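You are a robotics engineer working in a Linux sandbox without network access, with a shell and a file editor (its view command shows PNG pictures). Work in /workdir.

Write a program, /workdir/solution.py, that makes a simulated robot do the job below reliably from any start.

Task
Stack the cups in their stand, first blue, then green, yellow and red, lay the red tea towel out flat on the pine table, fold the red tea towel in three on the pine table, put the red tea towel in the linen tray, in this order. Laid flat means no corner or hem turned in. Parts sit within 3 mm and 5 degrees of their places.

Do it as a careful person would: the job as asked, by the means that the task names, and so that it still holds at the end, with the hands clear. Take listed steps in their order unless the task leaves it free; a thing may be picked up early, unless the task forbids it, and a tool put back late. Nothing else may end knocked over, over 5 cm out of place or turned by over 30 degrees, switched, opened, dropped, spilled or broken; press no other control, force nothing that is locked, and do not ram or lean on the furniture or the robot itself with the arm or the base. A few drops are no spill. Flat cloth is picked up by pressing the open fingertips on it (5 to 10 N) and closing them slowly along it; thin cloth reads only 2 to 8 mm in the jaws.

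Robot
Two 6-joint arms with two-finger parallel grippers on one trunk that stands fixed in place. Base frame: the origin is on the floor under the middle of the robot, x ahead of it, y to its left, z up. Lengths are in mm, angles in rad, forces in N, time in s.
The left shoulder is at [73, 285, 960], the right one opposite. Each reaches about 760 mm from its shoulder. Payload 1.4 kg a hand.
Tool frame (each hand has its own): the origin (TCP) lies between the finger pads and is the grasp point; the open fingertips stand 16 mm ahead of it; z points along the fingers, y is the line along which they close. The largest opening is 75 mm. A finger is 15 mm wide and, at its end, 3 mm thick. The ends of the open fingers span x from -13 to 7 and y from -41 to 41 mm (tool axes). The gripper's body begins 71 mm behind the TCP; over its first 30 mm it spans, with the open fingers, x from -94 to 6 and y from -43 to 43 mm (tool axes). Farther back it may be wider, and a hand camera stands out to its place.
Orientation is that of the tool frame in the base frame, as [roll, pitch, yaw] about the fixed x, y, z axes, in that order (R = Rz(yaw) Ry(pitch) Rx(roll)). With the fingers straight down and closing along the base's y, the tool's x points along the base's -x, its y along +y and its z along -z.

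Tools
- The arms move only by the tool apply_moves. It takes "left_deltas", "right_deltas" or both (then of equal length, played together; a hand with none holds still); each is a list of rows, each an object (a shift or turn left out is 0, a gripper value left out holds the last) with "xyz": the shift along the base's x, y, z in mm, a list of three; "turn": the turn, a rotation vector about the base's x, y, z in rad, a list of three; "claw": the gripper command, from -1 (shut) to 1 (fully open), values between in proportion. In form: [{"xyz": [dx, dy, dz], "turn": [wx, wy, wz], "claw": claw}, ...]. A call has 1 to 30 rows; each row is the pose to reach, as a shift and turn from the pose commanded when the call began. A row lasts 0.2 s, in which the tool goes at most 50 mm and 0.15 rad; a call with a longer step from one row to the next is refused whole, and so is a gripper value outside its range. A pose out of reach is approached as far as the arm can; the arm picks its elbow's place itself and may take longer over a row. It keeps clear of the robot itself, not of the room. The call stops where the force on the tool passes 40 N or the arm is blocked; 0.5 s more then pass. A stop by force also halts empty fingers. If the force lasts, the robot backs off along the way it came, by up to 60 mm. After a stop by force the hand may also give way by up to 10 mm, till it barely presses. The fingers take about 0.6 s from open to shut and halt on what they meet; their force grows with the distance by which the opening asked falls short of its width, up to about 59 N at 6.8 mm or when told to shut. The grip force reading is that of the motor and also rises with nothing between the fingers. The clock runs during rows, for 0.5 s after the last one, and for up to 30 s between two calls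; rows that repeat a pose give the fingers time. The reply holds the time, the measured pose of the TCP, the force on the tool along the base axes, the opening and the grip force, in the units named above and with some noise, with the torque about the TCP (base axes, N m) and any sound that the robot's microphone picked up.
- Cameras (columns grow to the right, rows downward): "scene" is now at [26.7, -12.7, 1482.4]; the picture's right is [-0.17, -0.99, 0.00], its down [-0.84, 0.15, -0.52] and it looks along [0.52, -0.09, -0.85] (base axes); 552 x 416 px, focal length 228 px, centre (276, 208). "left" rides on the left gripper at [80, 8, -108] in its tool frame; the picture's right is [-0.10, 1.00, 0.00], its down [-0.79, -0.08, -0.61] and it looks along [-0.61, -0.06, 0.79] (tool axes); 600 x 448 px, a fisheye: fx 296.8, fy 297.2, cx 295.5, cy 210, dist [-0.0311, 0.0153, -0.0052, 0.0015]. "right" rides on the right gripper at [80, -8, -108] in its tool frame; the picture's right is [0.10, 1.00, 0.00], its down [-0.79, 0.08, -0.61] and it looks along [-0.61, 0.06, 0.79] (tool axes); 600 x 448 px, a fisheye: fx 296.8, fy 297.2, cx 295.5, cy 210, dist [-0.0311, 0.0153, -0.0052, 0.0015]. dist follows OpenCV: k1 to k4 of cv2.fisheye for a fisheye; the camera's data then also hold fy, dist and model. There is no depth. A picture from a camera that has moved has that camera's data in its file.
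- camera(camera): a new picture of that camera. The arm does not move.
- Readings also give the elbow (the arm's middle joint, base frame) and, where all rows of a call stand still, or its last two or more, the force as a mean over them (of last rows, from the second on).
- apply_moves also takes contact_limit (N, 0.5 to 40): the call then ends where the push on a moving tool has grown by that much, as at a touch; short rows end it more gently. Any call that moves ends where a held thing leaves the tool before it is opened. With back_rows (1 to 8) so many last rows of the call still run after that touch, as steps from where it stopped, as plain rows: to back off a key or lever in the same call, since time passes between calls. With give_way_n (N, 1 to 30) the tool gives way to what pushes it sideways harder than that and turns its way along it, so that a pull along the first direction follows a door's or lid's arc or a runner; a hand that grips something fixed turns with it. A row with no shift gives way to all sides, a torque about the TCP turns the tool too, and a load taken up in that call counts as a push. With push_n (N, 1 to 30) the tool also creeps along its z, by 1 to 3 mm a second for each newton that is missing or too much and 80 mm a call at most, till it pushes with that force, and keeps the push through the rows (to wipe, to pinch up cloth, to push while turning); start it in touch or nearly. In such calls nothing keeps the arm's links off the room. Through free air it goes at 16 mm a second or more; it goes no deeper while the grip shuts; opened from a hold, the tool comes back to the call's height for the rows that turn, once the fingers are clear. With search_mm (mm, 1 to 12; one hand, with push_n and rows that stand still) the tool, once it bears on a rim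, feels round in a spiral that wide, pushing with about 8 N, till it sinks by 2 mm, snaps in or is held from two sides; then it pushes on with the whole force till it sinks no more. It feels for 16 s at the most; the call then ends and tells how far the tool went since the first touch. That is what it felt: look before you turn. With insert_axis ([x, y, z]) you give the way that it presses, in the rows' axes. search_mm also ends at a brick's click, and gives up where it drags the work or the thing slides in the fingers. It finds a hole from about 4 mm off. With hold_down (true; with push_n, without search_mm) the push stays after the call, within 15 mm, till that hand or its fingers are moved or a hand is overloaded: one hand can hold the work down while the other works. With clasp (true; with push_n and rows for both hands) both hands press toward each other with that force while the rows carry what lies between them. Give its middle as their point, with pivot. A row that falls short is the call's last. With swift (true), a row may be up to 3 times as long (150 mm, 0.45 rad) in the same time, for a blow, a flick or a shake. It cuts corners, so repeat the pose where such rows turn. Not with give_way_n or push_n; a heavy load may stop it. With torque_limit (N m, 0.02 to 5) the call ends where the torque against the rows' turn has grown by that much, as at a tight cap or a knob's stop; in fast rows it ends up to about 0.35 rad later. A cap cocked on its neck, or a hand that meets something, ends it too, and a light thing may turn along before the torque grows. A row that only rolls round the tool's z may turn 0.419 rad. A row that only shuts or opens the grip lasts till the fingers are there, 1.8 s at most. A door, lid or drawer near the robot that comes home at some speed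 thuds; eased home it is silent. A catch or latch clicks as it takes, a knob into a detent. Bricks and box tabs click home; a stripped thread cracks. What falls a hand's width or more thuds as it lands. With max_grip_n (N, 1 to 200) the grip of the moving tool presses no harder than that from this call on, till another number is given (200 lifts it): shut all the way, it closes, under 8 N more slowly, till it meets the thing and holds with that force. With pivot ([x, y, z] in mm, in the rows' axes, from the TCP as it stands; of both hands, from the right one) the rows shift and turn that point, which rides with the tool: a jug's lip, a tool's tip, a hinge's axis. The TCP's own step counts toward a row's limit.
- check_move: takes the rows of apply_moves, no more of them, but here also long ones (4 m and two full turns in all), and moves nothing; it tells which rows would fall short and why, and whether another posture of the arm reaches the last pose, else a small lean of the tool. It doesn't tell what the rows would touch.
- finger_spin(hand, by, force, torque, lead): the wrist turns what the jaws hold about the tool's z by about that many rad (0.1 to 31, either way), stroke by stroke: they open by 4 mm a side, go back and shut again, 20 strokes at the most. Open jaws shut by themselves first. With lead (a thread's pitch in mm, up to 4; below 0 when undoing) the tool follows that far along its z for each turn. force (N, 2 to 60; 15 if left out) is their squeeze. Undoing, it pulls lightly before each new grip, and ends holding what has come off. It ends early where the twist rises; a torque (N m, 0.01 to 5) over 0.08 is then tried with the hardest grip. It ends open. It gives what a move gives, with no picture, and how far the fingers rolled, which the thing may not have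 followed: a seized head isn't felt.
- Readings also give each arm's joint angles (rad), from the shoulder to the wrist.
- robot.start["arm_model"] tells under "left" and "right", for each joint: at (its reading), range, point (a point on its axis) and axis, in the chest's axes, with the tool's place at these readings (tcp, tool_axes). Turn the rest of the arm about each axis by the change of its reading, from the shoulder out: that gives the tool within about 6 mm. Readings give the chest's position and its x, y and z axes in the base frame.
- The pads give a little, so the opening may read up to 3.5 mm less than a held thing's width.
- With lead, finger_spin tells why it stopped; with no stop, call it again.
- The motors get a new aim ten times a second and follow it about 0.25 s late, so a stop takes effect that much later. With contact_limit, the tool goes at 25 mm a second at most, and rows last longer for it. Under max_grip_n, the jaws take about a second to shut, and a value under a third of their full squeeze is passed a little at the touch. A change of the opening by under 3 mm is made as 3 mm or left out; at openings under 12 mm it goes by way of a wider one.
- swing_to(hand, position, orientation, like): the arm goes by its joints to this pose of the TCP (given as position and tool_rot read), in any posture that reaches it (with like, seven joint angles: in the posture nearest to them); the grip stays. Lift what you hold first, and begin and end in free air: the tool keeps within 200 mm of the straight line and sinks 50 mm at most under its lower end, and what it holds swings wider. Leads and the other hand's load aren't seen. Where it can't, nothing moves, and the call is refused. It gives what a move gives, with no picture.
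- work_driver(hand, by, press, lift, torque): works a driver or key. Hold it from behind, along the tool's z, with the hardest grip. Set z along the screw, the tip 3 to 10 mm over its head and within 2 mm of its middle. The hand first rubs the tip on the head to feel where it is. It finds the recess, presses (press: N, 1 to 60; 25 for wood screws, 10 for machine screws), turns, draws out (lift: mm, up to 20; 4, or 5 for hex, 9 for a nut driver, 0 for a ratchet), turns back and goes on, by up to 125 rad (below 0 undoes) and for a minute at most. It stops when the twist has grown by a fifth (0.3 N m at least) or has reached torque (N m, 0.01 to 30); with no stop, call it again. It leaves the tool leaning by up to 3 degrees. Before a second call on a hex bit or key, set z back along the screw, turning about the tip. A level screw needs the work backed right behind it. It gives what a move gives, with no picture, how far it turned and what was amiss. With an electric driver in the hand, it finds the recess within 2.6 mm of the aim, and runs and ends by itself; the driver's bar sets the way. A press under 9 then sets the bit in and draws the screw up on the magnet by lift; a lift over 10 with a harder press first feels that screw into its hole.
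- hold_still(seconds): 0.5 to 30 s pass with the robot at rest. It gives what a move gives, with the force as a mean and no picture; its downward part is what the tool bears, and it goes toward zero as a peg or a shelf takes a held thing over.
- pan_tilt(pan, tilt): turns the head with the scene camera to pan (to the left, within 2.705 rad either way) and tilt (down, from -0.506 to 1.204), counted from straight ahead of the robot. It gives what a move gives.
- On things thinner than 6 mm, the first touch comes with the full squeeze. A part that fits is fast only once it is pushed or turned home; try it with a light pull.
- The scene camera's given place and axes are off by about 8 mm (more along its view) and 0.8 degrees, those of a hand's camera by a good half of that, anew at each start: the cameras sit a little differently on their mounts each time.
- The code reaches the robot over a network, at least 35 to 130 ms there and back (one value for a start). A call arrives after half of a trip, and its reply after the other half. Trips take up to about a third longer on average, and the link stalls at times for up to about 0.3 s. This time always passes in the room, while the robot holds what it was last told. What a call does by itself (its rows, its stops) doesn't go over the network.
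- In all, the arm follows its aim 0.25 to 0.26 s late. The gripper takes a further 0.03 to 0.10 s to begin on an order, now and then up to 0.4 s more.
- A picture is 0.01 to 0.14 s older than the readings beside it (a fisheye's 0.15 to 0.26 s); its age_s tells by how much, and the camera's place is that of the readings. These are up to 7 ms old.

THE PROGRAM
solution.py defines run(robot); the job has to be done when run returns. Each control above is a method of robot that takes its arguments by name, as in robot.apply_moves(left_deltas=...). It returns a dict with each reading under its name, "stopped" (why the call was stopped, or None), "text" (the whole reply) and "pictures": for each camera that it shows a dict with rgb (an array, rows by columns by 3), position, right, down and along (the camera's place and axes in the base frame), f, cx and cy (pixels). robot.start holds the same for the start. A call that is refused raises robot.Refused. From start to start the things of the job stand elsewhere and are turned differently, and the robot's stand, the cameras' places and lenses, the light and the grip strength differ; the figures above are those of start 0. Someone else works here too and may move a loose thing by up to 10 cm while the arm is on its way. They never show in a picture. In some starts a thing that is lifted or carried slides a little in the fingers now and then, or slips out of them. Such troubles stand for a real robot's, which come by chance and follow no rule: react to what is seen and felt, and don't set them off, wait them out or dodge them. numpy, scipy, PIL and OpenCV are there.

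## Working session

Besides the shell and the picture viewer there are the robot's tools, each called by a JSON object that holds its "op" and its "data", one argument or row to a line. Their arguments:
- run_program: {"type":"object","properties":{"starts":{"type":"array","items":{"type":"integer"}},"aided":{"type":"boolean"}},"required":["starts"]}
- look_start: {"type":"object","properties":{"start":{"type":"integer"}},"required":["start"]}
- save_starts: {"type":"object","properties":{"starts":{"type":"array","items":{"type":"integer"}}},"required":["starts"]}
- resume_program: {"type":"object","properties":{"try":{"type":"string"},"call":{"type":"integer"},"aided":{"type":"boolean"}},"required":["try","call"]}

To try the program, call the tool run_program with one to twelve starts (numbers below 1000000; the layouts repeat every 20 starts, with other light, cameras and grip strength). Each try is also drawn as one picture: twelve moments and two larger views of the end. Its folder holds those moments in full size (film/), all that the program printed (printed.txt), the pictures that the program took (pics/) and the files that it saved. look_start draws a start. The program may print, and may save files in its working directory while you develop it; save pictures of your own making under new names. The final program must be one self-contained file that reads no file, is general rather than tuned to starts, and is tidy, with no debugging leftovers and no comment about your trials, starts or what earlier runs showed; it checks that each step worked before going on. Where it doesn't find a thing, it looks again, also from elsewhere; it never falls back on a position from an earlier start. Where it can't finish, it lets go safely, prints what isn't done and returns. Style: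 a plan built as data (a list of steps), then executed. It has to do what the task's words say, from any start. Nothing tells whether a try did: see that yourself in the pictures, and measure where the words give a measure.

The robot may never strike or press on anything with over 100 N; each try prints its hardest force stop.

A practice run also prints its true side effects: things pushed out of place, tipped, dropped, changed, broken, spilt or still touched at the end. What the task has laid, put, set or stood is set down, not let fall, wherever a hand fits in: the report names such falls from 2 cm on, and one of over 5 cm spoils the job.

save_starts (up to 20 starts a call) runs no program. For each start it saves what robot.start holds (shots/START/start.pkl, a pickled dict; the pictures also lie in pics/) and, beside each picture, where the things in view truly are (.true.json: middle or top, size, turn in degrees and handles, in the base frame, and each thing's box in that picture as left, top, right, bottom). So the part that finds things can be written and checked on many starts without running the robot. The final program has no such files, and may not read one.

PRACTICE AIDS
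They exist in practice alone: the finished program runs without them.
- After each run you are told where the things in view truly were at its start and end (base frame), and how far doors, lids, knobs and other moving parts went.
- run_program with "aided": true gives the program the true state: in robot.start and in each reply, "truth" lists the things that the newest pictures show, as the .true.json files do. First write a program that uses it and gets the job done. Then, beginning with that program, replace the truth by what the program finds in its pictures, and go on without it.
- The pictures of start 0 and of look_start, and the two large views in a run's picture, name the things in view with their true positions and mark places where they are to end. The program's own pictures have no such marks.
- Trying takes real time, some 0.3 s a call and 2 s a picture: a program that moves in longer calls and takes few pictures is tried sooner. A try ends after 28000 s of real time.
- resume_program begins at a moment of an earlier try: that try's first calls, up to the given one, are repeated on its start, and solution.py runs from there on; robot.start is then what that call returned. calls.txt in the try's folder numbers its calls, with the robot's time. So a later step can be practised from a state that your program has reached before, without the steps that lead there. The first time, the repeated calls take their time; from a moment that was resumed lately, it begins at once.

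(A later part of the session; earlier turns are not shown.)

```bash
cd /workdir; cat src/h_cups.py
```

```text
# ---------------------------------------------------------------- stacking the cups

HANDLE_GRIP = np.array([45.0, 0.0, 29.0]), tool(np.pi, deg(55))
HANDLE_OPENING, HANDLE_BACK, BODY_GRIP_HEIGHT = 36.0, 26.0, 33.0
HANDLE_WIDTHS, BODY_WIDTHS = (2.5, 10.0), (47.0, 59.0)
HOVER = STAND_HEIGHT + 12


def claw_for(opening):
    return min(opening / 37.5 - 1, 1.0)


def pose_on(body, grip):
    """World pose of a grip that is given in a body's axes."""
    return body.world(grip[0]), body.axes @ grip[1]


def grip_of(body, pose):
    return body.local(pose[0]), body.axes.T @ pose[1]


def body_in(pose, grip):
    """Where a body is that a hand at this pose holds by this grip."""
    axes = pose[1] @ grip[1].T
    return Body(pose[0] - axes @ grip[0], axes)


def load_of(grip):
    return (CUP_HULL - grip[0]) @ grip[1]


def upright(cup):
    return Body(cup.world(23 * UP) - 23 * UP, rot_z(cup.yaw), cup.match)


class Stacker:
    """Puts cups into the stand. The wires leave room only for a cup held by its handle, so a cup
    whose handle is out of reach, or that stands in the hand's way, is first set down elsewhere."""

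    def __init__(self, worker, hand="right"):
        self.worker, self.rig, self.hand = worker, worker.rig, hand
        self.arm = worker.arms[hand]
        self.stacked = []

    @property
    def room(self):
        return self.worker.room

    def seat(self, gap, height):
        """A cup on the stand's axis with its handle in the given gap between the wires."""
        stand = self.room.stand
        return Body(at_height(stand.position, TABLE_Z + height), rot_z(stand.yaw + gap * np.pi / 2))

    def seat_height(self):
        return STAND_FLOOR + CUP_PITCH * len(self.stacked)

    def way_in_free(self, gap, heights):
        poses = [pose_on(self.seat(gap, height), HANDLE_GRIP) for height in (self.seat_height() - 4, HOVER + 10)]
        poses += [shifted(pose, HANDLE_BACK * self.seat(gap, 0).axes[:, 0]) for pose in poses]
        return all(self.worker.fits(self.hand, pose, heights, hand_points(HANDLE_OPENING), 2.0) for pose in poses)

    def in_the_way(self, gap, colour):
        """The things that keep the hand from lowering this cup through a gap; None if it is out of reach."""
        loose = set(self.room.cups) - set(self.stacked) - {colour} | {"towel"}
        fixed = {"stand", colour, *self.stacked}
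        if not self.way_in_free(gap, self.room.heights(loose | fixed)):
            return None
        return [name for name in sorted(loose) if not self.way_in_free(gap, self.room.heights(loose - {name} | fixed, 12.0))]

    def choose_gap(self, colour):
        def cost(gap):
            blocking = self.in_the_way(gap, colour)
            if blocking is None:
                return np.inf
            handle = self.seat(gap, 0).axes[:, 0]
            turn = abs(wrap(bearing(-handle) - bearing(self.room.stand.position - SHOULDER[self.hand])))
            other = self.stacked and handle @ self.room.cups[self.stacked[-1]].axes[:, 0] < 0.7
            return 2 * turn + 0.5 * len(blocking) + 2 * ("towel" in blocking) + 3 * bool(other)

        gap = min(range(4), key=cost)
        if cost(gap) == np.inf:
            raise Failure("the stand is out of reach")
        return gap

    def handle_free(self, cup, heights):
        """Whether the hand can come at the cup's handle and lift it."""
        pose = pose_on(cup, HANDLE_GRIP)
        poses = pose, shifted(pose, HANDLE_BACK * cup.axes[:, 0]), shifted(pose, 130 * UP)
        return cup.tilt < deg(6) and all(
            self.worker.fits(self.hand, pose, heights, hand_points(HANDLE_OPENING), 5.0, 0.12) for pose in poses)

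    def body_grips(self, cup, heights):
        """Grips from above that keep the fingers off the handle and have room, the best first."""
        grips = []
        for turn, lean in product(deg([-40, -25, -10, 10, 25, 40, 130, 145, 160, 180, 200, 215, 230]), deg([0, 12, 24, 36, 45])):
            grip = BODY_GRIP_HEIGHT * UP, tool(turn, lean)
            pose = pose_on(cup, grip)
            if self.arm.reaches(shifted(pose, 55 * UP), 0.05) and self.worker.fits(self.hand, pose, heights, hand_points(75.0)):
                grips.append((lean + 0.2 * np.abs(self.arm.solve(pose)[4:]).sum(), grip))
        return [grip for _, grip in sorted(grips, key=lambda entry: entry[0])]

    def spots(self, colour, gap):
        """Flat, free places for a cup, well clear of the hand's way to the stand; the nearest first."""
        room, seat = self.room, self.seat(gap, 0)
        spots = room.table.grid(20.0, 45.0).reshape(-1, 3)
        heights = room.heights({colour}, 52.0)
        free = heights[room.cells(spots)] <= TABLE_Z
        if room.board:
            spots[room.board.outside(spots) < -32, 2] = BOARD_TOP
            free |= (spots[:, 2] == BOARD_TOP) & (heights[room.cells(spots)] <= BOARD_TOP)
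        along, aside = seat.local(spots)[:, :2].T
        free &= (length(spots - seat.position) > 130) & ((along < 0) | (along > 290) | (np.abs(aside) > 95))
        spots = spots[free & (length((spots - SHOULDER[self.hand])[:, :2]) < 580)]
        return spots[np.argsort(length(spots - room.cups[colour].position))]

    def plan_move(self, colour, gap):
        """A grip on the cup's body, and a place from where its handle can be taken."""
        cup, heights = self.room.cups[colour], self.room.heights({colour}, 12.0)
        grips = self.body_grips(cup, heights) or self.body_grips(cup, self.room.heights({colour}, 4.0))
        for turns in ((0, 25, -25), (50, -50, 75, -75)):
            for spot, turn in product(self.spots(colour, gap), deg(turns)):
                place = Body(spot, rot_z(bearing(SHOULDER[self.hand] - spot) + turn))
                if not self.handle_free(place, heights):
                    continue
                for grip in grips:
                    pose = pose_on(place, grip)
                    if self.arm.reaches(shifted(pose, 45 * UP), 0.07) and self.worker.fits(self.hand, pose, heights, hand_points(75.0)):
                        return grip, place
        raise Failure("no way to take the %s cup" % colour)

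    def see_cup(self, colour, doubt, least=0.55):
        """Measures a cup anew with the hand's camera; False if it is not where it was."""
        view, old = self.rig.look(self.hand), self.room.cups[colour]
        cup = fit_cup(old, colour, view, doubt, tilt=0.1 if doubt else 0.04)
        trace("see", colour, view, old, cup)
        if cup.match < least:
            return False
        self.room.cups[colour] = cup if cup.tilt > deg(5) else upright(cup)
        return True

    def holds(self, widths):
        return not self.rig.stopped and widths[0] < self.arm.opening < widths[1]

    def let_go(self, back=(0, 0, 0)):
        """Opens the hand and takes it up from where it is."""
        self.worker.grip(self.hand, max(self.arm.claw, claw_for(self.arm.opening + 30)))
        pose = shifted(self.arm.pose, back)
        self.rig.move(self.hand, pose, shifted(pose, 55 * UP), step=14.0)

    def set_down(self, colour, grip, place):
        """Carries the cup to a place and stands it there; False if it was lost on the way."""
        pose = pose_on(place, grip)
        carried_there = self.worker.travel(self.hand, shifted(pose, 22 * UP), {colour}, load_of(grip))
        self.room.cups[colour] = place
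        return carried_there and self.rig.move(self.hand, shifted(pose, -4 * UP), step=7.0, free=False)

    def move_cup(self, colour, gap):
        grip, place = self.plan_move(colour, gap)
        self.worker.travel(self.hand, shifted(pose_on(self.room.cups[colour], grip), 55 * UP), claw=1.0)
        if not self.see_cup(colour, 12.0):
            return False
        cup = self.room.cups[colour]
        pose = pose_on(cup, grip)
        self.rig.move(self.hand, shifted(pose, 40 * UP), pose, step=14.0)
        self.rig.settle(self.hand, 2.5, 1)
        grip = grip_of(cup, self.arm.pose)
        trace("grip", self.worker.grip(self.hand, -1.0))
        done = self.holds(BODY_WIDTHS) and self.set_down(colour, grip, place)
        trace("down", done, self.arm.opening, self.arm.pose[0] - pose_on(place, grip)[0])
        self.let_go()
        return done and self.see_cup(colour, 8.0)

    def take_handle(self, colour):
        """Pinches the cup's handle and lifts it; returns the grip, or None."""
        def before():
            cup = upright(self.room.cups[colour])
            return shifted(pose_on(cup, HANDLE_GRIP), HANDLE_BACK * cup.axes[:, 0])

        self.worker.travel(self.hand, shifted(before(), 115 * UP), claw=1.0)
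        if not self.see_cup(colour, 12.0):
            return None
        self.rig.move(self.hand, shifted(before(), 80 * UP), before(), step=20.0, claw=claw_for(HANDLE_OPENING))
        if not self.see_cup(colour, 0.0):
            return None
        cup = upright(self.room.cups[colour])
        self.rig.move(self.hand, pose_on(cup, HANDLE_GRIP), step=8.0)
        self.rig.settle(self.hand, 2.0, 2)
        grip = grip_of(cup, self.arm.pose)
        trace("pinch", self.worker.grip(self.hand, -1.0), grip[0])
        if not self.holds(HANDLE_WIDTHS):
            self.let_go(HANDLE_BACK * cup.axes[:, 0])
            return None
        self.rig.move(self.hand, shifted(self.arm.pose, 30 * UP), step=10.0)
        return grip[0] * [1, 0, 1], HANDLE_GRIP[1]

    def see_held(self, colour, grip, view):
        """The grip as the picture shows it, for the cup may have slid or tipped in the fingers."""
        fits = []
        for pitch in deg([0, 9, -9, 20, -20, 32]):
            guess = body_in(view.tool, (grip[0], rot([0, pitch, 0]) @ grip[1]))
            fits.append(fit_body(guess, np.r_[2.5, 1.5, 2.0, 0.03, 0.05, 1e-4], [view], cup_marks(colour), (6.0, 3.0, 1.5), grip[0]))
            if fits[-1].match > 0.85:
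                break
        cup = max(fits, key=lambda fit: fit.match)
        trace("held", grip_of(cup, view.tool)[0], np.degrees(turn_of(grip_of(cup, view.tool)[1] @ HANDLE_GRIP[1].T)), len(fits))
        return cup

    def see_stand(self, view, held, gap, doubt):
        """Measures the stand by its wires; False if it is not where it was. The lowest cup, which
        the ring in the base centres, tells the stand's distance better than a picture does."""
        hidden = [held.world(CUP_BODY)] + [self.room.cups[name].world(CUP_MOUTH) for name in self.stacked[-1:]]
        shifts = box(np.arange(-doubt, doubt + 0.1, 1.5), np.arange(-doubt, doubt + 0.1, 0.5), [0])
        stand = fit_wires(self.seat(gap, 0), [view], hidden, shifts, deg([0.0] if self.stacked else np.arange(-5, 5.1, 1.25)))
        trace("both", "", view, held, held, self.room.stand, stand)
        if stand.match < 0.15:
            return False
        if self.stacked:
            off = stand.local(self.room.cups[self.stacked[0]].position)[0]
            stand.position = stand.world([off - np.clip(off, -0.7, 0.7), 0, 0])
        self.room.stand = Body(stand.position, stand.axes @ rot_z(-gap * np.pi / 2))
        return True

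    def insert(self, colour, grip, gap):
        """Lowers the held cup between the wires; False if it was lost or could not go in."""
        def over(height, back=0.0):
            seat = self.seat(gap, height)
            return shifted(pose_on(seat, grip), back * seat.axes[:, 0])

        if not self.worker.travel(self.hand, over(HOVER), {colour}, load_of(grip)):
            return False
        for doubt in (9.0, 3.0, 3.0):
            view = self.rig.look(self.hand)
            held = self.see_held(colour, grip, view)
            if held.match < 0.5 or not self.see_stand(view, held, gap, doubt):
                return False
            grip = grip_of(held, view.tool)
            miss = self.seat(gap, HOVER).local(held.position)
            trace("miss", miss, np.degrees(held.tilt))
            if length(miss[:2]) < 2.5 and held.tilt < deg(2):
                break
            self.rig.move(self.hand, over(HOVER), step=8.0)
        height = self.seat_height()
        if not self.rig.move(self.hand, over(HOVER - 25), over(height + 11), step=9.0):
            return False
        self.rig.settle(self.hand)
        trace("above", self.seat(gap, height + 11).local(body_in(self.arm.pose, grip).position))
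        self.rig.move(self.hand, over(height - 3), step=4.0, free=False)
        for _ in range(3):
            miss = self.seat(gap, height).local(body_in(self.arm.pose, grip).position)
            trace("seated", miss, self.arm.force)
            if length(miss[:2]) < 1.2 and miss[2] < 3:
                break
            self.rig.follow({self.hand: [self.arm.goal]}, free=False)
        self.room.cups[colour] = Body(at_height(body_in(self.arm.pose, grip).position, TABLE_Z + height), self.seat(gap, 0).axes)
        self.worker.grip(self.hand, claw_for(HANDLE_OPENING))
        self.rig.move(self.hand, over(height, HANDLE_BACK), over(height + 60, HANDLE_BACK + 20), step=12.0)
        view = self.rig.look(self.hand)
        trace("see", colour, view, self.room.cups[colour], fit_cup(self.room.cups[colour], colour, view, 0.0, tilt=0.04))
        self.rig.move(self.hand, over(HOVER, HANDLE_BACK + 20), step=20.0)
        self.stacked.append(colour)
        return True

    def stack(self, colour):
        for _ in range(8):
            gap = self.choose_gap(colour)
            blocking = self.in_the_way(gap, colour)
            trace("stack", colour, gap, blocking)
            if "towel" in blocking:
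                raise Failure("towel in the way")
            if blocking or not self.handle_free(self.room.cups[colour], self.room.heights({colour})):
                if not self.move_cup((blocking + [colour])[0], gap):
                    self.search()
                continue
            grip = self.take_handle(colour)
            if grip is None:
                self.search()
                continue
            if self.insert(colour, grip, gap):
                return
            self.rig.look(self.hand); self.rig.look("scene")
            raise Failure("insert failed")

    def search(self):
        self.worker.travel(self.hand, sided(self.hand, *SURVEY[0]), claw=1.0)
        views = self.worker.tour([self.hand], SURVEY[3:] + (PARK,))
        for colour in set(CUP_CHROMA) - set(self.stacked):
            self.room.cups[colour] = find_cup(colour, views, self.room.table) or self.room.cups[colour]
            trace("found", colour, self.room.cups[colour])
```

```bash
cd /workdir; cat src/i_pinching.py src/j_outline.py
```

```text
# ---------------------------------------------------------------- handling cloth

OTHER = {"left": "right", "right": "left"}
SIDE = {"left": 1, "right": -1}
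FINGER_END = np.array([2.0, 0.0, 16.0])
TOUCH_Z = TABLE_Z + 6
JOINT_STIFFNESS = 1000 * np.array([80.0, 80.0, 80.0, 10.0, 10.0, 10.0])
HELD_OPENING = 0.8
POSTURES = sorted(product(deg(np.arange(-96, 97, 6)), deg(np.arange(-24, 118, 3))),
                  key=lambda posture: 0.8 * posture[0] ** 2 + posture[1] ** 2)


class Slip(Failure):
    """The cloth was not caught, or did not stay in the fingers."""


def level(vector):
    return np.asarray(vector, float) * [1, 1, 0]


def abreast(middle, span, yaw=0.0, toe=0.0):
    """Spots for both hands, side by side."""
    across = heading(yaw + np.pi / 2)
    return {hand: (np.asarray(middle, float) + SIDE[hand] * span / 2 * across, yaw - SIDE[hand] * toe) for hand in HANDS}


class Pincher:
    """Takes hold of cloth and moves it. A spot is a place for the fingertips and a heading
    for the hand, whose fingers close across that heading."""

    def __init__(self, worker):
        self.worker, self.rig, self.arms = worker, worker.rig, worker.arms
        self.spots, self.holders = {}, set()
        self.heights = None

    def mind_room(self):
        self.heights = self.worker.room.heights({"towel"}, 8.0)
        self.heights[self.heights <= TABLE_Z] = TABLE_Z - 8

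    def posture(self, hand, spots, margin=0.07):
        """The pose that puts the fingertips on the hand's spot, as upright and as true to its
        heading as the reach, the room and the other hand allow; None if there is none."""
        point, yaw = spots[hand]
        other = level(spots[OTHER[hand]][0] - point) if OTHER[hand] in spots else np.array([0, -2000.0 * SIDE[hand], 0])
        points = hand_points(50.0)
        for toe, lean in POSTURES:
            axes = tool(yaw + toe, lean)
            pose = point - axes @ FINGER_END + 5 * abs(np.sin(lean)) * UP, axes
            if (self.arms[hand].reaches(pose, margin)
                    and ((carried(pose, points) - point) @ unit(other)).max() < length(other) / 2 - 14
                    and self.worker.fits(hand, pose, self.heights, points, 2.0, margin)):
                return pose
        return None

    def fingertips(self, hand):
        return carried(self.arms[hand].pose, FINGER_END)

    def joints(self, hand):
        """Joint angles for the hand's spot, or for one a little above it."""
        point, yaw = self.spots[hand]
        for rise in (0, 10, 20, 45):
            pose = self.posture(hand, {**self.spots, hand: (point + rise * UP, yaw)})
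            if pose:
                return self.arms[hand].solve(pose)
        raise Slip("the %s hand cannot reach %s" % (hand, np.round(point)))

    def glide(self, *stages, step=22.0, opening=None, free=True):
        """Takes the fingertips along straight lines through the stages, each a spot for every hand."""
        tracks, before = {hand: [self.arms[hand].goal] for hand in stages[0]}, dict(self.spots)
        try:
            for stage in stages:
                parts = int(max(length(spot[0] - self.spots[hand][0]) for hand, spot in stage.items()) / 45) + 1
                first = dict(self.spots)
                for share in np.linspace(0, 1, parts + 1)[1:]:
                    self.spots.update({hand: tuple(a + share * (b - a) for a, b in zip(first[hand], spot))
                                       for hand, spot in stage.items()})
                    goals = {hand: self.joints(hand) for hand in stage}
                    rows = max(max(length(forward(hand, q)[0] - forward(hand, tracks[hand][-1])[0]) / step,
                                   np.abs(q - tracks[hand][-1]).max() / (0.006 * step)) for hand, q in goals.items())
                    for hand, q in goals.items():
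                        tracks[hand] += list(np.linspace(tracks[hand][-1], q, max(round(rows), 1) + 1)[1:])
        except Slip:
            self.spots = before
            raise
        claws = None if opening is None else {hand: [claw_for(opening)] for hand in tracks}
        done = self.rig.follow({hand: track[1:] for hand, track in tracks.items()}, claws, free)
        if not done:
            self.spots.update({hand: (self.fingertips(hand), self.spots[hand][1]) for hand in tracks})
        return done

    def carry(self, *stages, **options):
        """A glide during which the cloth has to stay in the fingers."""
        for _ in range(3):
            done = self.glide(*stages, **options)
            if self.holding(self.holders) != self.holders:
                break
            if done:
                return
            hand = min(stages[0])
            nearest = np.argmin([length(stage[hand][0] - self.spots[hand][0]) for stage in stages])
            stages = stages[nearest:]
        raise Slip("the towel slipped")

    def moved(self, hands, shift):
        return {hand: (self.spots[hand][0] + shift, self.spots[hand][1]) for hand in hands}

    def hover(self, spots):
        """Brings the open hands to where their fingers point at the spots from a little way off."""
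        self.spots.update({hand: (at_height(point, TOUCH_Z + 10), yaw) for hand, (point, yaw) in spots.items()})
        poses = {hand: self.arms[hand].pose_at(self.joints(hand)) for hand in spots}
        poses = {hand: shifted(pose, 10 * UP - 85 * pose[1][:, 2]) for hand, pose in poses.items()}
        self.spots.update({hand: (carried(pose, FINGER_END), spots[hand][1]) for hand, pose in poses.items()})
        self.rig.follow({hand: self.worker.route(hand, pose) for hand, pose in poses.items()}, {hand: [1.0] for hand in spots})

    def pressing(self, hand, force):
        """Joint aims that press the fingertips down on their spot without letting them slide."""
        arm = self.arms[hand]
        arm.goal = self.joints(hand)
        aim, give = arm.aims([arm.goal])[0][0], jacobian(hand, arm.goal)[:3].T @ (-force * UP) / JOINT_STIFFNESS
        return [aim + share * give for share in (0, 0.35, 0.7, 1)]

    def press(self, hands, force):
        return self.rig.send({hand: self.pressing(hand, force) for hand in hands})

    def work_fingers(self, hands, *openings):
        return self.rig.call([{hand: (self.arms[hand].aim, claw_for(opening)) for hand in hands} for opening in openings], {})

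    def pinch(self, spots, opening, force, feeds=None):
        """Presses the fingertips on the cloth, shuts them and lifts them a little. While it shuts,
        a hand moves by its feed, so that one finger leaves the cloth under it where it is."""
        def over(height):
            return {hand: (at_height(point, TOUCH_Z + height), yaw) for hand, (point, yaw) in spots.items()}

        self.glide(over(55), opening=opening)
        if self.glide(over(8), step=13.0, free=False):
            self.spots.update(over(0))
            self.press(spots, force)
        trace("pressed", *[err(self.rig, hand) for hand in spots])
        if feeds:
            self.spots.update({hand: (self.spots[hand][0] + feeds[hand], self.spots[hand][1]) for hand in spots})
            aims = {hand: self.pressing(hand, force)[-1:] * 2 for hand in spots}
            shut = self.rig.send(aims, {hand: [-1.0] for hand in spots})
        if not (feeds and shut):
            self.work_fingers(spots, 0.0)
        trace("pinched", *[err(self.rig, hand) for hand in spots])
        for _ in range(2):
            if self.glide({hand: (at_height(self.spots[hand][0], TOUCH_Z + 30), spots[hand][1]) for hand in spots}, step=12.0):
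                break
        self.holders |= self.holding(spots)
        for hand in spots: trace("PINCH", hand, opening, force, bool(feeds), "roll %.0f lean %.0f" % (np.degrees(self.arms[hand].q[5]), np.degrees(np.arccos(-self.arms[hand].pose[1][2, 2]))), self.arms[hand].opening)

    def holding(self, hands):
        return {hand for hand in hands if self.arms[hand].opening > HELD_OPENING}

    def let_go(self, hands, opening=40.0, force=0.0, back=(0, 0, 0)):
        """Opens the hands, pressing the cloth smooth if a force is given, and takes them up."""
        self.holders -= set(hands)
        if force:
            self.press(hands, force)
        self.work_fingers(hands, opening / 2, opening)
        self.glide(self.moved(hands, np.add(back, 25 * UP)), self.moved(hands, np.add(back, 90 * UP)), step=18.0)

    def park(self, hands=HANDS):
        self.spots = {hand: spot for hand, spot in self.spots.items() if hand not in hands}
        self.rig.follow({hand: self.worker.route(hand, sided(hand, *PARK)) for hand in hands}, {hand: [1.0] for hand in hands})

    def stretch(self, most):
        """Parts the hands till the cloth between them pulls; returns how far apart they then are."""
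        while True:
            across = self.spots["left"][0] - self.spots["right"][0]
            apart = length(self.fingertips("left") - self.fingertips("right"))
            trace("stretch", length(across), apart, self.arms["left"].opening, self.arms["right"].opening)
            if length(across) - apart > 14 or length(across) > most:
                return apart
            self.carry({hand: (self.spots[hand][0] + 13 * SIDE[hand] * unit(across), self.spots[hand][1]) for hand in HANDS},
                       step=14.0, free=False)


# ---------------------------------------------------------------- the towel as it lies

TOWEL_HALF, STRIPE_INSET = np.array([225.0, 150.0]), 27.0
CLOTH_Z, PLAN_STEP, BORDER_STEP = TABLE_Z + 2, 2.0, 3.0


def disc(radius):
    size = 2 * int(round(radius / PLAN_STEP)) + 1
    return cv2.getStructuringElement(cv2.MORPH_ELLIPSE, (size, size))


def round_mean(values, sigma):
    """Values along a closed border, smoothed over so many mm."""
    return ndimage.gaussian_filter1d(values, sigma / BORDER_STEP, 0, mode="wrap")


class Outline:
    """The towel from above, as one picture shows it. Its border runs anticlockwise; hem tells for
    each border point, from 0 to 1, how plainly a stripe runs beside it as it does beside a hem."""

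    def __init__(self, view, area, hidden=()):
        self.area, self.grid = area, area.grid(PLAN_STEP)
        self.seen = view.look(clear_of(view, hidden), self.grid) > 0.99
        red = blur(view.look(redness(view).astype(np.float32), self.grid), 0.7)
        solid = cv2.morphologyEx(((red > 0.22) & self.seen).astype(np.uint8), cv2.MORPH_OPEN, disc(2))
        self.mask = largest(cv2.morphologyEx(solid, cv2.MORPH_CLOSE, disc(10)))
        self.size = self.mask.sum() * PLAN_STEP ** 2 / (4 * TOWEL_HALF.prod())
        if self.size < 0.004:
            self.mask = None
            return
        self.points = self.grid[self.mask]
        self.pale = self.stripes(view.look(view.light, self.grid))
        self.border = self.trace_border()
        self.along = unit(np.roll(round_mean(self.border, 9.0), -1, 0) - np.roll(round_mean(self.border, 9.0), 1, 0))
        self.inward = np.cross(UP, self.along)
        self.hem = self.hem_scores()

    def at(self, image, points):
        index = (self.area.local(points) + self.area.half) / PLAN_STEP
        return sample(image.astype(np.float32), index[..., ::-1])

    def stripes(self, light):
        """About 1 on the pale stripes and 0 between them."""
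        inner = cv2.erode(self.mask.astype(np.uint8), disc(4)) > 0
        light = np.where(inner, light, 9).astype(np.float32)
        ridge = (light - cv2.morphologyEx(light, cv2.MORPH_OPEN, np.ones((9, 9), np.uint8))) * inner
        return np.clip(ridge / max(np.percentile(ridge[self.mask], 88), 0.05), 0, 1.2)

    def trace_border(self):
        cells = max(cv2.findContours(self.mask.astype(np.uint8), cv2.RETR_EXTERNAL, cv2.CHAIN_APPROX_NONE)[0], key=len)[:, 0]
        points = ndimage.gaussian_filter1d(self.grid[cells[:, 1], cells[:, 0]], 1.0, 0, mode="wrap")
        if np.cross(points, np.roll(points, -1, 0))[:, 2].sum() < 0:
            points = points[::-1]
        way = np.r_[0, np.cumsum(length(np.diff(points, axis=0)))]
        return np.array([np.interp(np.arange(0, way[-1], BORDER_STEP), way, values) for values in points.T]).T

    def hem_scores(self):
        depths = np.arange(6.0, 49.0, 2.0)
        pale = round_mean(self.at(self.pale, self.border[:, None] + depths[:, None] * self.inward[:, None]), 12.0)
        off = np.abs(depths - STRIPE_INSET)
        return ramp(pale[:, off < 6].max(1) - pale[:, off > 14].max(1), 0.1, 0.45)

    def extreme(self, way, near=None, reach=50.0):
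        """The point of the border that lies farthest along a way, of those near a point; or None."""
        border = self.border if near is None else self.border[length(level(self.border - near)) < reach]
        if not len(border):
            return None
        depth = border @ way
        return border[depth > depth.max() - 1.5].mean(0)

    def rectangle(self):
        """The smallest rectangle round the towel, its x along the side that points ahead."""
        centre, sides, angle = cv2.minAreaRect(self.border[:, :2].astype(np.float32))
        quarters = int(round(angle / 90))
        return Slab(np.array(centre), deg(angle - 90 * quarters), np.roll(sides, quarters) / 2 + PLAN_STEP / 2, CLOTH_Z)

    def shortfall(self, half):
        """How far the border stays within a rectangle of the given size, where it does so most."""
        fitted = self.rectangle()
        rim = Slab(fitted.centre, fitted.yaw, half, CLOTH_Z)
        return float(cdist(rim.world(rim.rim(6.0, 0.0)[0]), self.border).min(1).max())
```

```bash
cd /workdir; cat src/k_towel.py; cat dev/harness.py dev/e12.py dev/e3.py dev/outl.py dev/sumt.py
```

```text
# ---------------------------------------------------------------- spreading, folding and putting away the towel

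TOWEL_LENGTH, TOWEL_WIDTH = 2 * TOWEL_HALF
HANG_Z, NEAREST_X, CROWN_YAW = TOUCH_Z + 490, 232.0, deg(20)
INNER_FLAP, FOLD_LOOP, PACKET_INSET = 145.0, 6.0, 22.0
V = dict(opening=46.0, force=10.0, along=24.0, inset=10.0, together=True, feed=True, smooth=4.0)


@dataclass
class Corner:
    """A corner of the towel's outline, the way out of it, and where and how to pinch beside it."""
    tip: np.ndarray
    outward: np.ndarray
    inset: np.ndarray
    yaw: float
    feed: np.ndarray = None

    def spot(self, deeper=0.0):
        return self.tip + self.inset - deeper * self.outward, self.yaw


class Launderer:
    """Works on the towel in the lane between the tray and the stand, its length pointing ahead."""

    def __init__(self, worker):
        self.worker, self.rig, self.hands = worker, worker.rig, Pincher(worker)
        self.near = self.middle = self.right = None

    @property
    def room(self):
        return self.worker.room

    def find_lane(self):
        """The table's near edge, and the middle and the right border of the lane."""
        room = self.room
        self.hands.mind_room()
        self.near = room.table.centre[0] - TABLE_HALF[0] + 4
        heights, middles = room.heights({"towel"}, 0.0), np.arange(-150.0, 200.0, 4.0)
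        things = (heights > TABLE_Z + 3) & (room.table.outside(room.grid) < -5) & (room.grid[..., 0] > MOUNT_FRONT)
        ys, wanted = room.grid[things][:, 1], np.where(heights[things] > TRAY_TOP, 55.0, 22.0)
        crowding = (wanted + TOWEL_HALF[1] - np.abs(ys - middles[:, None])).max(1)
        self.middle = middles[(np.maximum(crowding, 0) + 0.1 * np.abs(middles)).argmin()]
        trace("lane", self.near, self.middle, crowding.min())

    def place(self, ahead, left, height):
        """A point given from the middle of the lane's near end."""
        return np.array([self.near + ahead, self.middle + left, TOUCH_Z + height])

    def outline(self, camera, area):
        cups = [cup.world(CUP_HULL) for colour, cup in self.room.cups.items() if colour == "red"]
        outline = Outline(self.rig.look(camera), area, cups)
        return None if outline.mask is None else outline

    def survey(self):
        table = self.room.table
        outline = self.outline("scene", Slab(table.centre, table.yaw, table.half + 30, CLOTH_Z))
        if outline is None:
            raise Failure("the towel is not to be seen")
        self.room.heap[:] = 0
        self.room.heap[self.room.cells(outline.points)] = 70 if outline.size < 0.35 else 35
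        trace("SURVEY", outline.size, 2 * outline.rectangle().half, outline.shortfall(TOWEL_HALF), truth_text())
        return outline

    def sharpen(self, hand, corner):
        """Measures a corner anew with the camera of the hand that hovers over it."""
        outline = self.outline(hand, Slab(corner.tip[:2], 0.0, np.array([76.0, 76.0]), CLOTH_Z))
        tip = outline and outline.extreme(corner.outward, corner.tip)
        if tip is None:
            raise Slip("the towel is not where it was")
        trace("sharpen", hand, corner.tip, tip - corner.tip)
        corner.tip = tip

    def take(self, corners, opening=None):
        """Pinches the towel beside the corners, one for each hand; a miss is tried again farther in."""
        opening = opening or V["opening"]
        for attempt in range(4):
            missing = [hand for hand in corners if hand not in self.hands.holders]
            if not missing:
                return
            self.hands.hover({hand: corners[hand].spot() for hand in missing})
            for group in [missing] if V["together"] else [[hand] for hand in missing]:
                for hand in group:
                    self.sharpen(hand, corners[hand])
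                width = opening + 8 * attempt
                feeds = {hand: corners[hand].feed * width / 2 for hand in group} if V["feed"] and corners[group[0]].feed is not None else None
                self.hands.pinch({hand: corners[hand].spot(4.0 * attempt) for hand in group}, width, V["force"] + attempt, feeds)
            missed = [hand for hand in missing if hand not in self.hands.holders]
            if missed:
                self.hands.let_go(missed)
        if set(corners) - self.hands.holders:
            raise Slip("the fingers do not catch the towel")

    def end_corners(self, outline, facing):
        """The corners of the side that faces a heading, for both hands; None if it is no short hem."""
        tips = sorted((outline.extreme(heading(facing + turn)) for turn in deg([45, -45])), key=lambda tip: -tip[1])
        across = unit(tips[0] - tips[1])
        yaw = wrap(bearing(across) - np.pi / 2)
        body = -heading(yaw) * np.sign(np.cos(yaw - facing))
        trace("end", np.degrees(facing), *tips, length(tips[0] - tips[1]))
        if not 170 < length(tips[0] - tips[1]) < 345:
            return None
        return {hand: Corner(tip, unit(SIDE[hand] * across - body), V["inset"] * body - V["along"] * SIDE[hand] * across, yaw,
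                             -SIDE[hand] * across) for hand, tip in zip(HANDS, tips)}

    def span(self):
        return length(self.hands.spots["left"][0] - self.hands.spots["right"][0])

    def put_down(self):
        """Lays whatever the hands still hold in the lane, and takes them away."""
        hands = self.hands
        holders = hands.holding(hands.holders)
        idle = [hand for hand in hands.spots if hand not in holders]
        if idle:
            hands.let_go(idle)
            hands.park(idle)
        if holders:
            stages = [abreast(self.place(*point), 200.0 * (len(holders) - 1)) for point in ((330, 0, 300), (110, 0, 45))]
            height = max(hands.spots[hand][0][2] for hand in holders) - TOUCH_Z
            for stage in stages[bool(height < 150):]:
                hands.glide({hand: stage[hand] for hand in holders})
            hands.let_go(holders)
        hands.park()

    def trail(self, holder, hang, last):
        """Drags the hanging towel over the table so that its lowest corner is left lying free."""
        side = SIDE[holder]
        start, end = self.place(75, -side * 105, hang), self.place(380, 25 + side * 95, last)
        self.hands.carry({holder: (self.place(170, 0, hang + 40), 0.0)}, {holder: (start + 30 * UP, 0.0)}, step=26.0)
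        self.hands.carry({holder: (start, 0.0)}, {holder: (end, 0.0)}, step=20.0)
        return unit(level(start - end))

    def take_tail(self, hand, way):
        outline = self.survey()
        tip = outline.extreme(way)
        outward = unit(tip - outline.points[length(outline.points - tip) < 70].mean(0))
        self.take({hand: Corner(tip, outward, -20 * outward, bearing(-outward))})

    def lay_crown(self, outline):
        """Finds two opposite corners, each as the lowest when the towel hangs, and lays the towel
        down from them. It then lies doubled along its diagonal with a short hem free on the right."""
        hands, holder = self.hands, "left"
        depth = ndimage.distance_transform_edt(outline.mask)
        spot = outline.grid[np.unravel_index(depth.argmax(), depth.shape)], deg(-30)
        for opening in (50.0, 65.0, 75.0):
            hands.hover({holder: spot})
            hands.pinch({holder: spot}, opening, 2.0)
            if hands.holders:
                break
            hands.let_go([holder])
        else:
            raise Slip("the fingers do not catch the towel")
        way = self.trail(holder, 370, 70)
        hands.let_go([holder])
        hands.park([holder])
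        holder = "right"
        self.take_tail(holder, way)
        for _ in range(3):
            self.take_tail(OTHER[holder], self.trail(holder, 480, 190))
            hands.carry(abreast(self.place(220, 60, 300), 330, 0.0, deg(20)))
            span = hands.stretch(520)
            trace("DIAGONAL", span, truth_text())
            if span > 390:
                break
            side = SIDE[holder]
            hands.carry({holder: (self.place(160, side * 150, 340), 0.0), OTHER[holder]: (self.place(160, -side * 50, 500), 0.0)})
            hands.let_go([holder], back=(0, side * 60, -30))
            hands.park([holder])
            holder = OTHER[holder]
        else:
            raise Slip("no two opposite corners were found")
        end = self.place(min(205, 425 - self.near), -125, 14) + span / 2 * heading(CROWN_YAW + np.pi / 2)
        stages = [abreast(end + ahead * heading(CROWN_YAW) + height * UP, span, CROWN_YAW, deg(20))
                  for ahead, height in ((275, 275), (260, 235), (0, 0))]
        stages[-1]["left"][0][2] = TRAY_TOP + 25
        hands.carry(*stages, step=20.0)
        hands.let_go(HANDS)

    def hang(self, x):
        """Lifts the towel clear of the table by the held hem, and draws that taut; returns its span."""
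        span = self.span()
        middle = (self.hands.spots["left"][0] + self.hands.spots["right"][0]) / 2
        self.hands.carry(abreast([(middle[0] + self.near + 250) / 2, self.middle, TOUCH_Z + 250], span - 20),
                         abreast([x, self.middle, HANG_Z], span - 10), step=26.0)
        return self.hands.stretch(320) + 4

    def lay_toward(self):
        """Lays the hanging towel down from its far end, drawing it toward the robot."""
        span = self.hang(610.0)
        path = ((690, 480), (685, 430), (NEAREST_X + 50, 35), (NEAREST_X, 4))
        self.hands.carry(*[abreast([x, self.middle, TOUCH_Z + height], span) for x, height in path], step=18.0)
        self.release(span)

    def lay_away(self):
        """Lays the hanging towel down from its near end, drawing it up over the table's edge."""
        span = self.hang(self.near + 90)
        far = min(self.near + TOWEL_LENGTH + 16 - V["inset"], self.farthest(span))
        path = ((self.near - 25, 470), (self.near - 15, 400), (self.near + 200, 200), (far - 70, 35), (far, 4))
        self.hands.carry(*[abreast([x, self.middle, TOUCH_Z + height], span) for x, height in path], step=18.0)
        self.release(span)

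    def farthest(self, span):
        """How far ahead both hands can bring their fingertips down near the table."""
        for x in np.arange(770.0, 600.0, -5.0):
            spots = abreast([x, self.middle, TOUCH_Z + 10], span)
            if all(self.hands.posture(hand, spots) for hand in HANDS):
                return x
        return 600.0

    def release(self, span):
        """Lets go of a hem, smoothing out the pleats that the fingers made."""
        hands = self.hands
        hands.spots.update({hand: (at_height(point, TOUCH_Z), yaw) for hand, (point, yaw) in hands.spots.items()})
        hands.let_go(HANDS, V["opening"] + 14, V["smooth"])

    def lies_flat(self, outline):
        return outline.size > 0.92 and outline.shortfall(TOWEL_HALF) < 20

    def spread(self):
        """Lays the towel by one end and then by the other, for the free end straightens as it hangs."""
        self.find_lane()
        facing, lays = None, 0
        for _ in range(V.get("rounds", 9)):
            outline = self.survey()
            if self.lies_flat(outline):
                return outline
            corners = facing is not None and lays < 4 and outline.size > (0.45 if lays else 0.25) and self.end_corners(outline, facing)
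            try:
                if not corners:
                    facing, lays = CROWN_YAW - deg(56), 0
                    self.lay_crown(outline)
                else:
                    self.take(corners)
                    away = lays % 2
                    facing, lays = np.pi * away, lays + 1
                    self.lay_away() if away else self.lay_toward()
                self.hands.park()
            except Slip as slip:
                trace("SLIP", slip)
                self.put_down()
                facing = None
        raise Failure("the towel does not lie flat")

    def turn_over(self, towel, crease, flap, span):
        """Takes the held hem over the crease in a low arc; flap is negative for a fold toward the robot."""
        reach = flap - np.sign(flap) * (V["inset"] + FOLD_LOOP)
        arc = [abreast(towel.world([crease - reach * np.cos(angle), 0], TOUCH_Z + 6 + 0.8 * abs(reach) * np.sin(angle)), span, towel.yaw)
               for angle in deg([60, 90, 120, 150, 180])]
        self.hands.carry(*arc, step=16.0)
        self.release(span)
        self.hands.park()

    def lift_end(self, outline, facing):
        """Lifts an end of the spread towel a little and draws its hem taut; returns the hem's span."""
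        corners = self.end_corners(outline, facing)
        if not corners:
            raise Slip("the towel is out of shape")
        self.take(corners)
        self.hands.carry(self.hands.moved(HANDS, 30 * UP - 12 * heading(facing)), step=14.0)
        return self.hands.stretch(320) + 2

    def fold_near_third(self, outline):
        """Draws the towel back till its far end is within easy reach, and folds the near third over."""
        towel = outline.rectangle()
        span = self.lift_end(outline, towel.yaw + np.pi)
        far = min(towel.centre[0] + TOWEL_HALF[0], max(630.0, self.near + 345))
        back = towel.world([max(far - 383, NEAREST_X) - towel.centre[0], 0], TOUCH_Z + 130)
        self.hands.carry(abreast(back, span, towel.yaw), step=14.0)
        along, aside = towel.local(self.survey().border).T
        far = np.median(along[(np.abs(aside) < 70) & (along > 0)]) + PLAN_STEP
        self.turn_over(towel, far - TOWEL_LENGTH + INNER_FLAP, INNER_FLAP, span)

    def fold_far_third(self, outline):
        towel = outline.rectangle()
        span = self.lift_end(outline, towel.yaw)
        flap = towel.half[0]
        self.turn_over(towel, 0.0, -flap, span)

    def put_away(self, outline):
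        """Takes the folded towel by its left end and lays it lengthwise into the tray."""
        hands, packet, tray = self.hands, outline.rectangle(), self.room.tray
        spot = packet.world([0, packet.half[1] - PACKET_INSET]), packet.yaw - np.pi / 2
        hands.hover({"left": spot})
        self.rig.look("left")
        hands.pinch({"left": spot}, V.get("packet", 64.0), 12.0)
        if not hands.holders:
            raise Slip("the fingers do not catch the towel")
        hang = 2 * packet.half[1] - PACKET_INSET
        hands.carry({"left": (packet.world([0, 20], TOUCH_Z + 200), spot[1])}, {"left": (packet.world([0, -40], TOUCH_Z + hang + 70), spot[1])}, step=18.0)
        self.rig.look("scene")
        end = PACKET_INSET - packet.half[1]
        path = ((end + hang + 25, hang + 70), (end + hang + 20, hang + 25), (end + 40, 50), (end, 16))
        hands.carry(*[{"left": (tray.world([x, 0], TOUCH_Z + height), tray.yaw)} for x, height in path], step=16.0)
        hands.spots["left"] = at_height(hands.spots["left"][0], TOUCH_Z + 8), tray.yaw
        hands.let_go(["left"], 75.0, V["smooth"])
        hands.park()

import pickle as _pk, os as _os, copy as _copy, sys as _sys, traceback as _tb
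np.set_printoptions(precision=2,suppress=True,linewidth=200)
SPY=[None]
def _plain(x):
    if isinstance(x,(Body,Slab)): return (type(x).__name__,{k:_plain(v) for k,v in x.__dict__.items()})
    if isinstance(x,dict): return {k:_plain(v) for k,v in x.items()}
    return _copy.deepcopy(x)
def _unplain(x):
    if isinstance(x,tuple) and len(x)==2 and isinstance(x[0],str) and x[0] in('Body','Slab'): return globals()[x[0]](**x[1])
    if isinstance(x,dict): return {k:_unplain(v) for k,v in x.items()}
    return x
class Spy:
    """dev only: records every call, and the worker's state after it"""
    def __init__(s,robot):
        s._r=robot; s.start=robot.start; s.Refused=robot.Refused; s.log=[('start',{},robot.start)]; s.n=0; s.truth=robot.start.get('truth'); s.w=None; s.states={}; s.extra={}
        SPY[0]=s; s.file=open('trace.txt','w'); s.clock=0
    def snap(s):
        w=s.w
        if w is None or w.room is None: return
        s.states[s.n]=dict(cal=_plain(w.rig.calibration.__dict__),arms={h:_plain({k:v for k,v in a.__dict__.items() if k!='calibration'}) for h,a in w.arms.items()},
            room=_plain({k:v for k,v in w.room.__dict__.items() if k not in('grid','heap')}),heap=np.nonzero(w.room.heap)+(w.room.heap[w.room.heap>0].astype(np.float32),),extra=_plain(s.extra))
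    def __getattr__(s,name):
        f=getattr(s._r,name)
        def call(**kw):
            s.snap(); s.n+=1
            r=f(**kw); s.log.append((name,kw,r)); s.clock=r.get('clock',s.clock)
            if r.get('truth') and r.get('pictures'): s.truth=r['truth']
            if r.get('stopped'): trace('[stopped]',r['stopped'][:150])
            return r
        return call
    def save(s):
        s.snap(); _pk.dump(s.log,open('log.pkl','wb')); _pk.dump(s.states,open('states.pkl','wb')); s.file.close()
        if s.w and s.w.room: _pk.dump((s.w.rig.calibration.__dict__,s.w.room.table.__dict__),open('cal2.pkl','wb'))
def begin(robot,run=None,call=None):
    spy=Spy(robot)
    if run: spy.start=_pk.load(open('/workdir/runs/013_start12/log.pkl','rb'))[0][2] if 'left_position' not in robot.start else robot.start
    w=spy.w=Worker(spy)
    if run:
        st=_pk.load(open('/workdir/runs/%s/states.pkl'%run,'rb'))[call]; spy.n=call; spy.extra=_unplain(st['extra'])
        w.rig.calibration.__dict__.update(st['cal'])
        for h in HANDS: w.arms[h].__dict__.update(st['arms'][h])
        room=_unplain(st['room']); w.room=Room(room['table']); w.room.__dict__.update(room); w.room.heap[st['heap'][:2]]=st['heap'][2]
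        spy.log=[None]*call+spy.log
    return spy,w
def guarded(spy,f):
    try: f()
    except Failure as e: print('FAIL',e); trace('FAIL',e)
    except Exception: print(_tb.format_exc()[-1500:])
    finally: spy.save()
def T(name): return [t for t in SPY[0].truth or [] if name in t['name']]
def err(rig,h):
    a=rig.arms[h]; p,R=a.pose; g,G=a.pose_at(a.goal)
    return 'pos %s err %s rot %s F %s open %.1f'%(p.round(1),(p-g).round(1),np.degrees(turn_of(R@G.T)).round(1),a.force,a.opening)
def _dots(im,px,col,s=1,o=(0,0),r=1):
    for u in (np.asarray(px).reshape(-1,2)-o+.5)*s-.5:
        if np.all(np.abs(u)<5000): cv2.circle(im,tuple(np.round(u*8).astype(int)),int(r*8),col,-1,cv2.LINE_AA,3)
def _b(b): return '%s y%.0f t%.1f m%.2f'%(b.position.round(1),np.degrees(b.yaw),np.degrees(b.tilt),b.match)
def trace(tag,*a):
    n=SPY[0].n if SPY[0] else 0
    views=[x for x in a if isinstance(x,View)]
    print(n,'%.0fs'%SPY[0].clock,tag,*[_b(x) if isinstance(x,Body) else (str(x.round(1)).replace('\n','') if isinstance(x,np.ndarray) else round(x,2) if isinstance(x,float) else x) for x in a if not isinstance(x,View)],file=SPY[0].file,flush=True)
    if views and tag in('see','both'):
        v=views[0]; im=cv2.resize(v.rgb[...,::-1],None,fx=2,fy=2,interpolation=cv2.INTER_CUBIC); B=[x for x in a if isinstance(x,Body)]
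        _dots(im,outline(v,B[1].world(CUP_BODY),40)[1],(255,255,255),2); _dots(im,v.project(B[1].world(HANDLE_LINE)),(255,0,255),2); _dots(im,v.project(B[1].world(CUP_MOUTH[::3])),(255,255,0),2)
        if tag=='both': _dots(im,v.project(B[3].world(wire_points(np.arange(151,0,-10.)))),(255,0,255),2); _dots(im,v.project(B[3].world(STAND_DISC[:48:2])),(255,0,0),2)
        cv2.imwrite('t%03d_%s.jpg'%(n,tag),im[:600,200:1000])
START=int((_os.getcwd().split('start')[-1]).split('_')[0]) if 'start' in _os.getcwd() else int(_os.environ.get('V',0))
FAKE='fake' in _sys.argv[0]
def truth_text():
    t=T('towel') if SPY[0] else None
    if not t: return ''
    t=t[0]; c=np.array(t['own_corners'],float)
    return 'TRUE %.2f top %d %s sides %s'%(t['lies_open'],t['top_z'],str(c.round().astype(int).tolist()).replace(' ',''),length(c-np.roll(c,-1,0)).round().astype(int))
def run(robot):
    spy,w=begin(robot,'013_start12',27) if FAKE else begin(robot)
    def f():
        if not FAKE: w.calibrate()
        k=START//20%4
        V.update([dict(),dict(together=False),dict(opening=38.0,along=20.0,feed=False,together=False),dict(along=14.0,feed=False)][k]); V['rounds']=6
        trace('V',V)
        L=Launderer(w); o=L.spread(); print('flat')
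        L.fold_near_third(o); L.fold_far_third(L.survey()); L.put_away(L.survey()); L.survey()
    guarded(spy,f)
def run(robot):
    spy=SPY[0]=Spy(robot); w=Worker(spy); s=Stacker(w)
    try:
        w.calibrate(); r=w.room
        _pk.dump((w.rig.calibration.__dict__,r.table.__dict__),open('cal2.pkl','wb'))
        for k,c in r.cups.items(): trace(k,c)
        trace('stand',r.stand,r.heap.max(),(r.heap>0).sum()*16)
        for c in CUP_CHROMA: s.stack(c)
        w.travel('right',sided('right',*PARK))
    except Failure as e: print('FAIL',e)
    finally: spy.save()
# outl.py cols step run start:call,call ... : plan views with outlines
exec(open('/workdir/dev/load.py').read())
def draw(v,m,half=(275,240.),step=1.6):
    g=Slab(m,0,np.array(half),742).grid(step)[::-1,::-1]
    im=np.ascontiguousarray(v.look(v.rgb,g)[...,::-1]); U=lambda q:(int((m[1]+half[1]-q[1])/step),int((m[0]+half[0]-q[0])/step))
    for t in v.truth or []:
        if 'towel' in t['name']:
            for p in t['own_corners']: cv2.circle(im,U(v.on_plane(v.project(np.array(p)),742)),4,(255,255,0),1)
    return im,U
if __name__=='__main__':
    ims=[];lab=[]; step=float(sys.argv[2]); dy=float(__import__('os').environ.get('DY',30))
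    for arg in sys.argv[4:]:
        s,calls=arg.split(':'); log,V,cal,table=cal_views('%s_start%s'%(sys.argv[3],s))
        for call in map(int,calls.split(',')):
            v=V[min(k for k in V if k>=call)]; t=[t['lies_open'] for t in v.truth or [] if 'towel' in t['name']]
            ims.append(draw(v,np.array([table.centre[0],dy]),step=step)[0]); lab.append('%s:%d %s %s'%(s,v.idx,v.name[0],t))
    mont(ims,int(sys.argv[1]),'/workdir/view/m.png',1,lab)
import sys,glob,re
for d in sorted(glob.glob('/workdir/runs/%s_*'%sys.argv[1])):
    out=[]
    try: L=open(d+'/trace.txt').read().splitlines()
    except: continue
    for l in L:
        p=l.split()
        if len(p)<3: continue
        if p[2]=='SURVEY':
            m=re.search(r'TRUE (\S+)',l); out.append('[%s:%s]'%(p[0],m.group(1)[-3:] if m else p[3]))
        elif p[2]=='PINCH': out.append(p[3][0].upper()+('%.0f'%float(p[-1]) if float(p[-1])>0.8 else 'x'))
        elif p[2]=='DIAGONAL': out.append('D%.0f'%float(p[3]))
        elif p[2] in('SLIP','FAIL'): out.append('<%s %s>'%(p[0],' '.join(p[3:])[:40]))
        elif p[2]=='[stopped]' and 'force' in l: out.append('!F%s'%p[0])
        elif p[2]=='DO': out.append('{%s}'%p[3])
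    print(d.split('start')[-1],' '.join(out))
```

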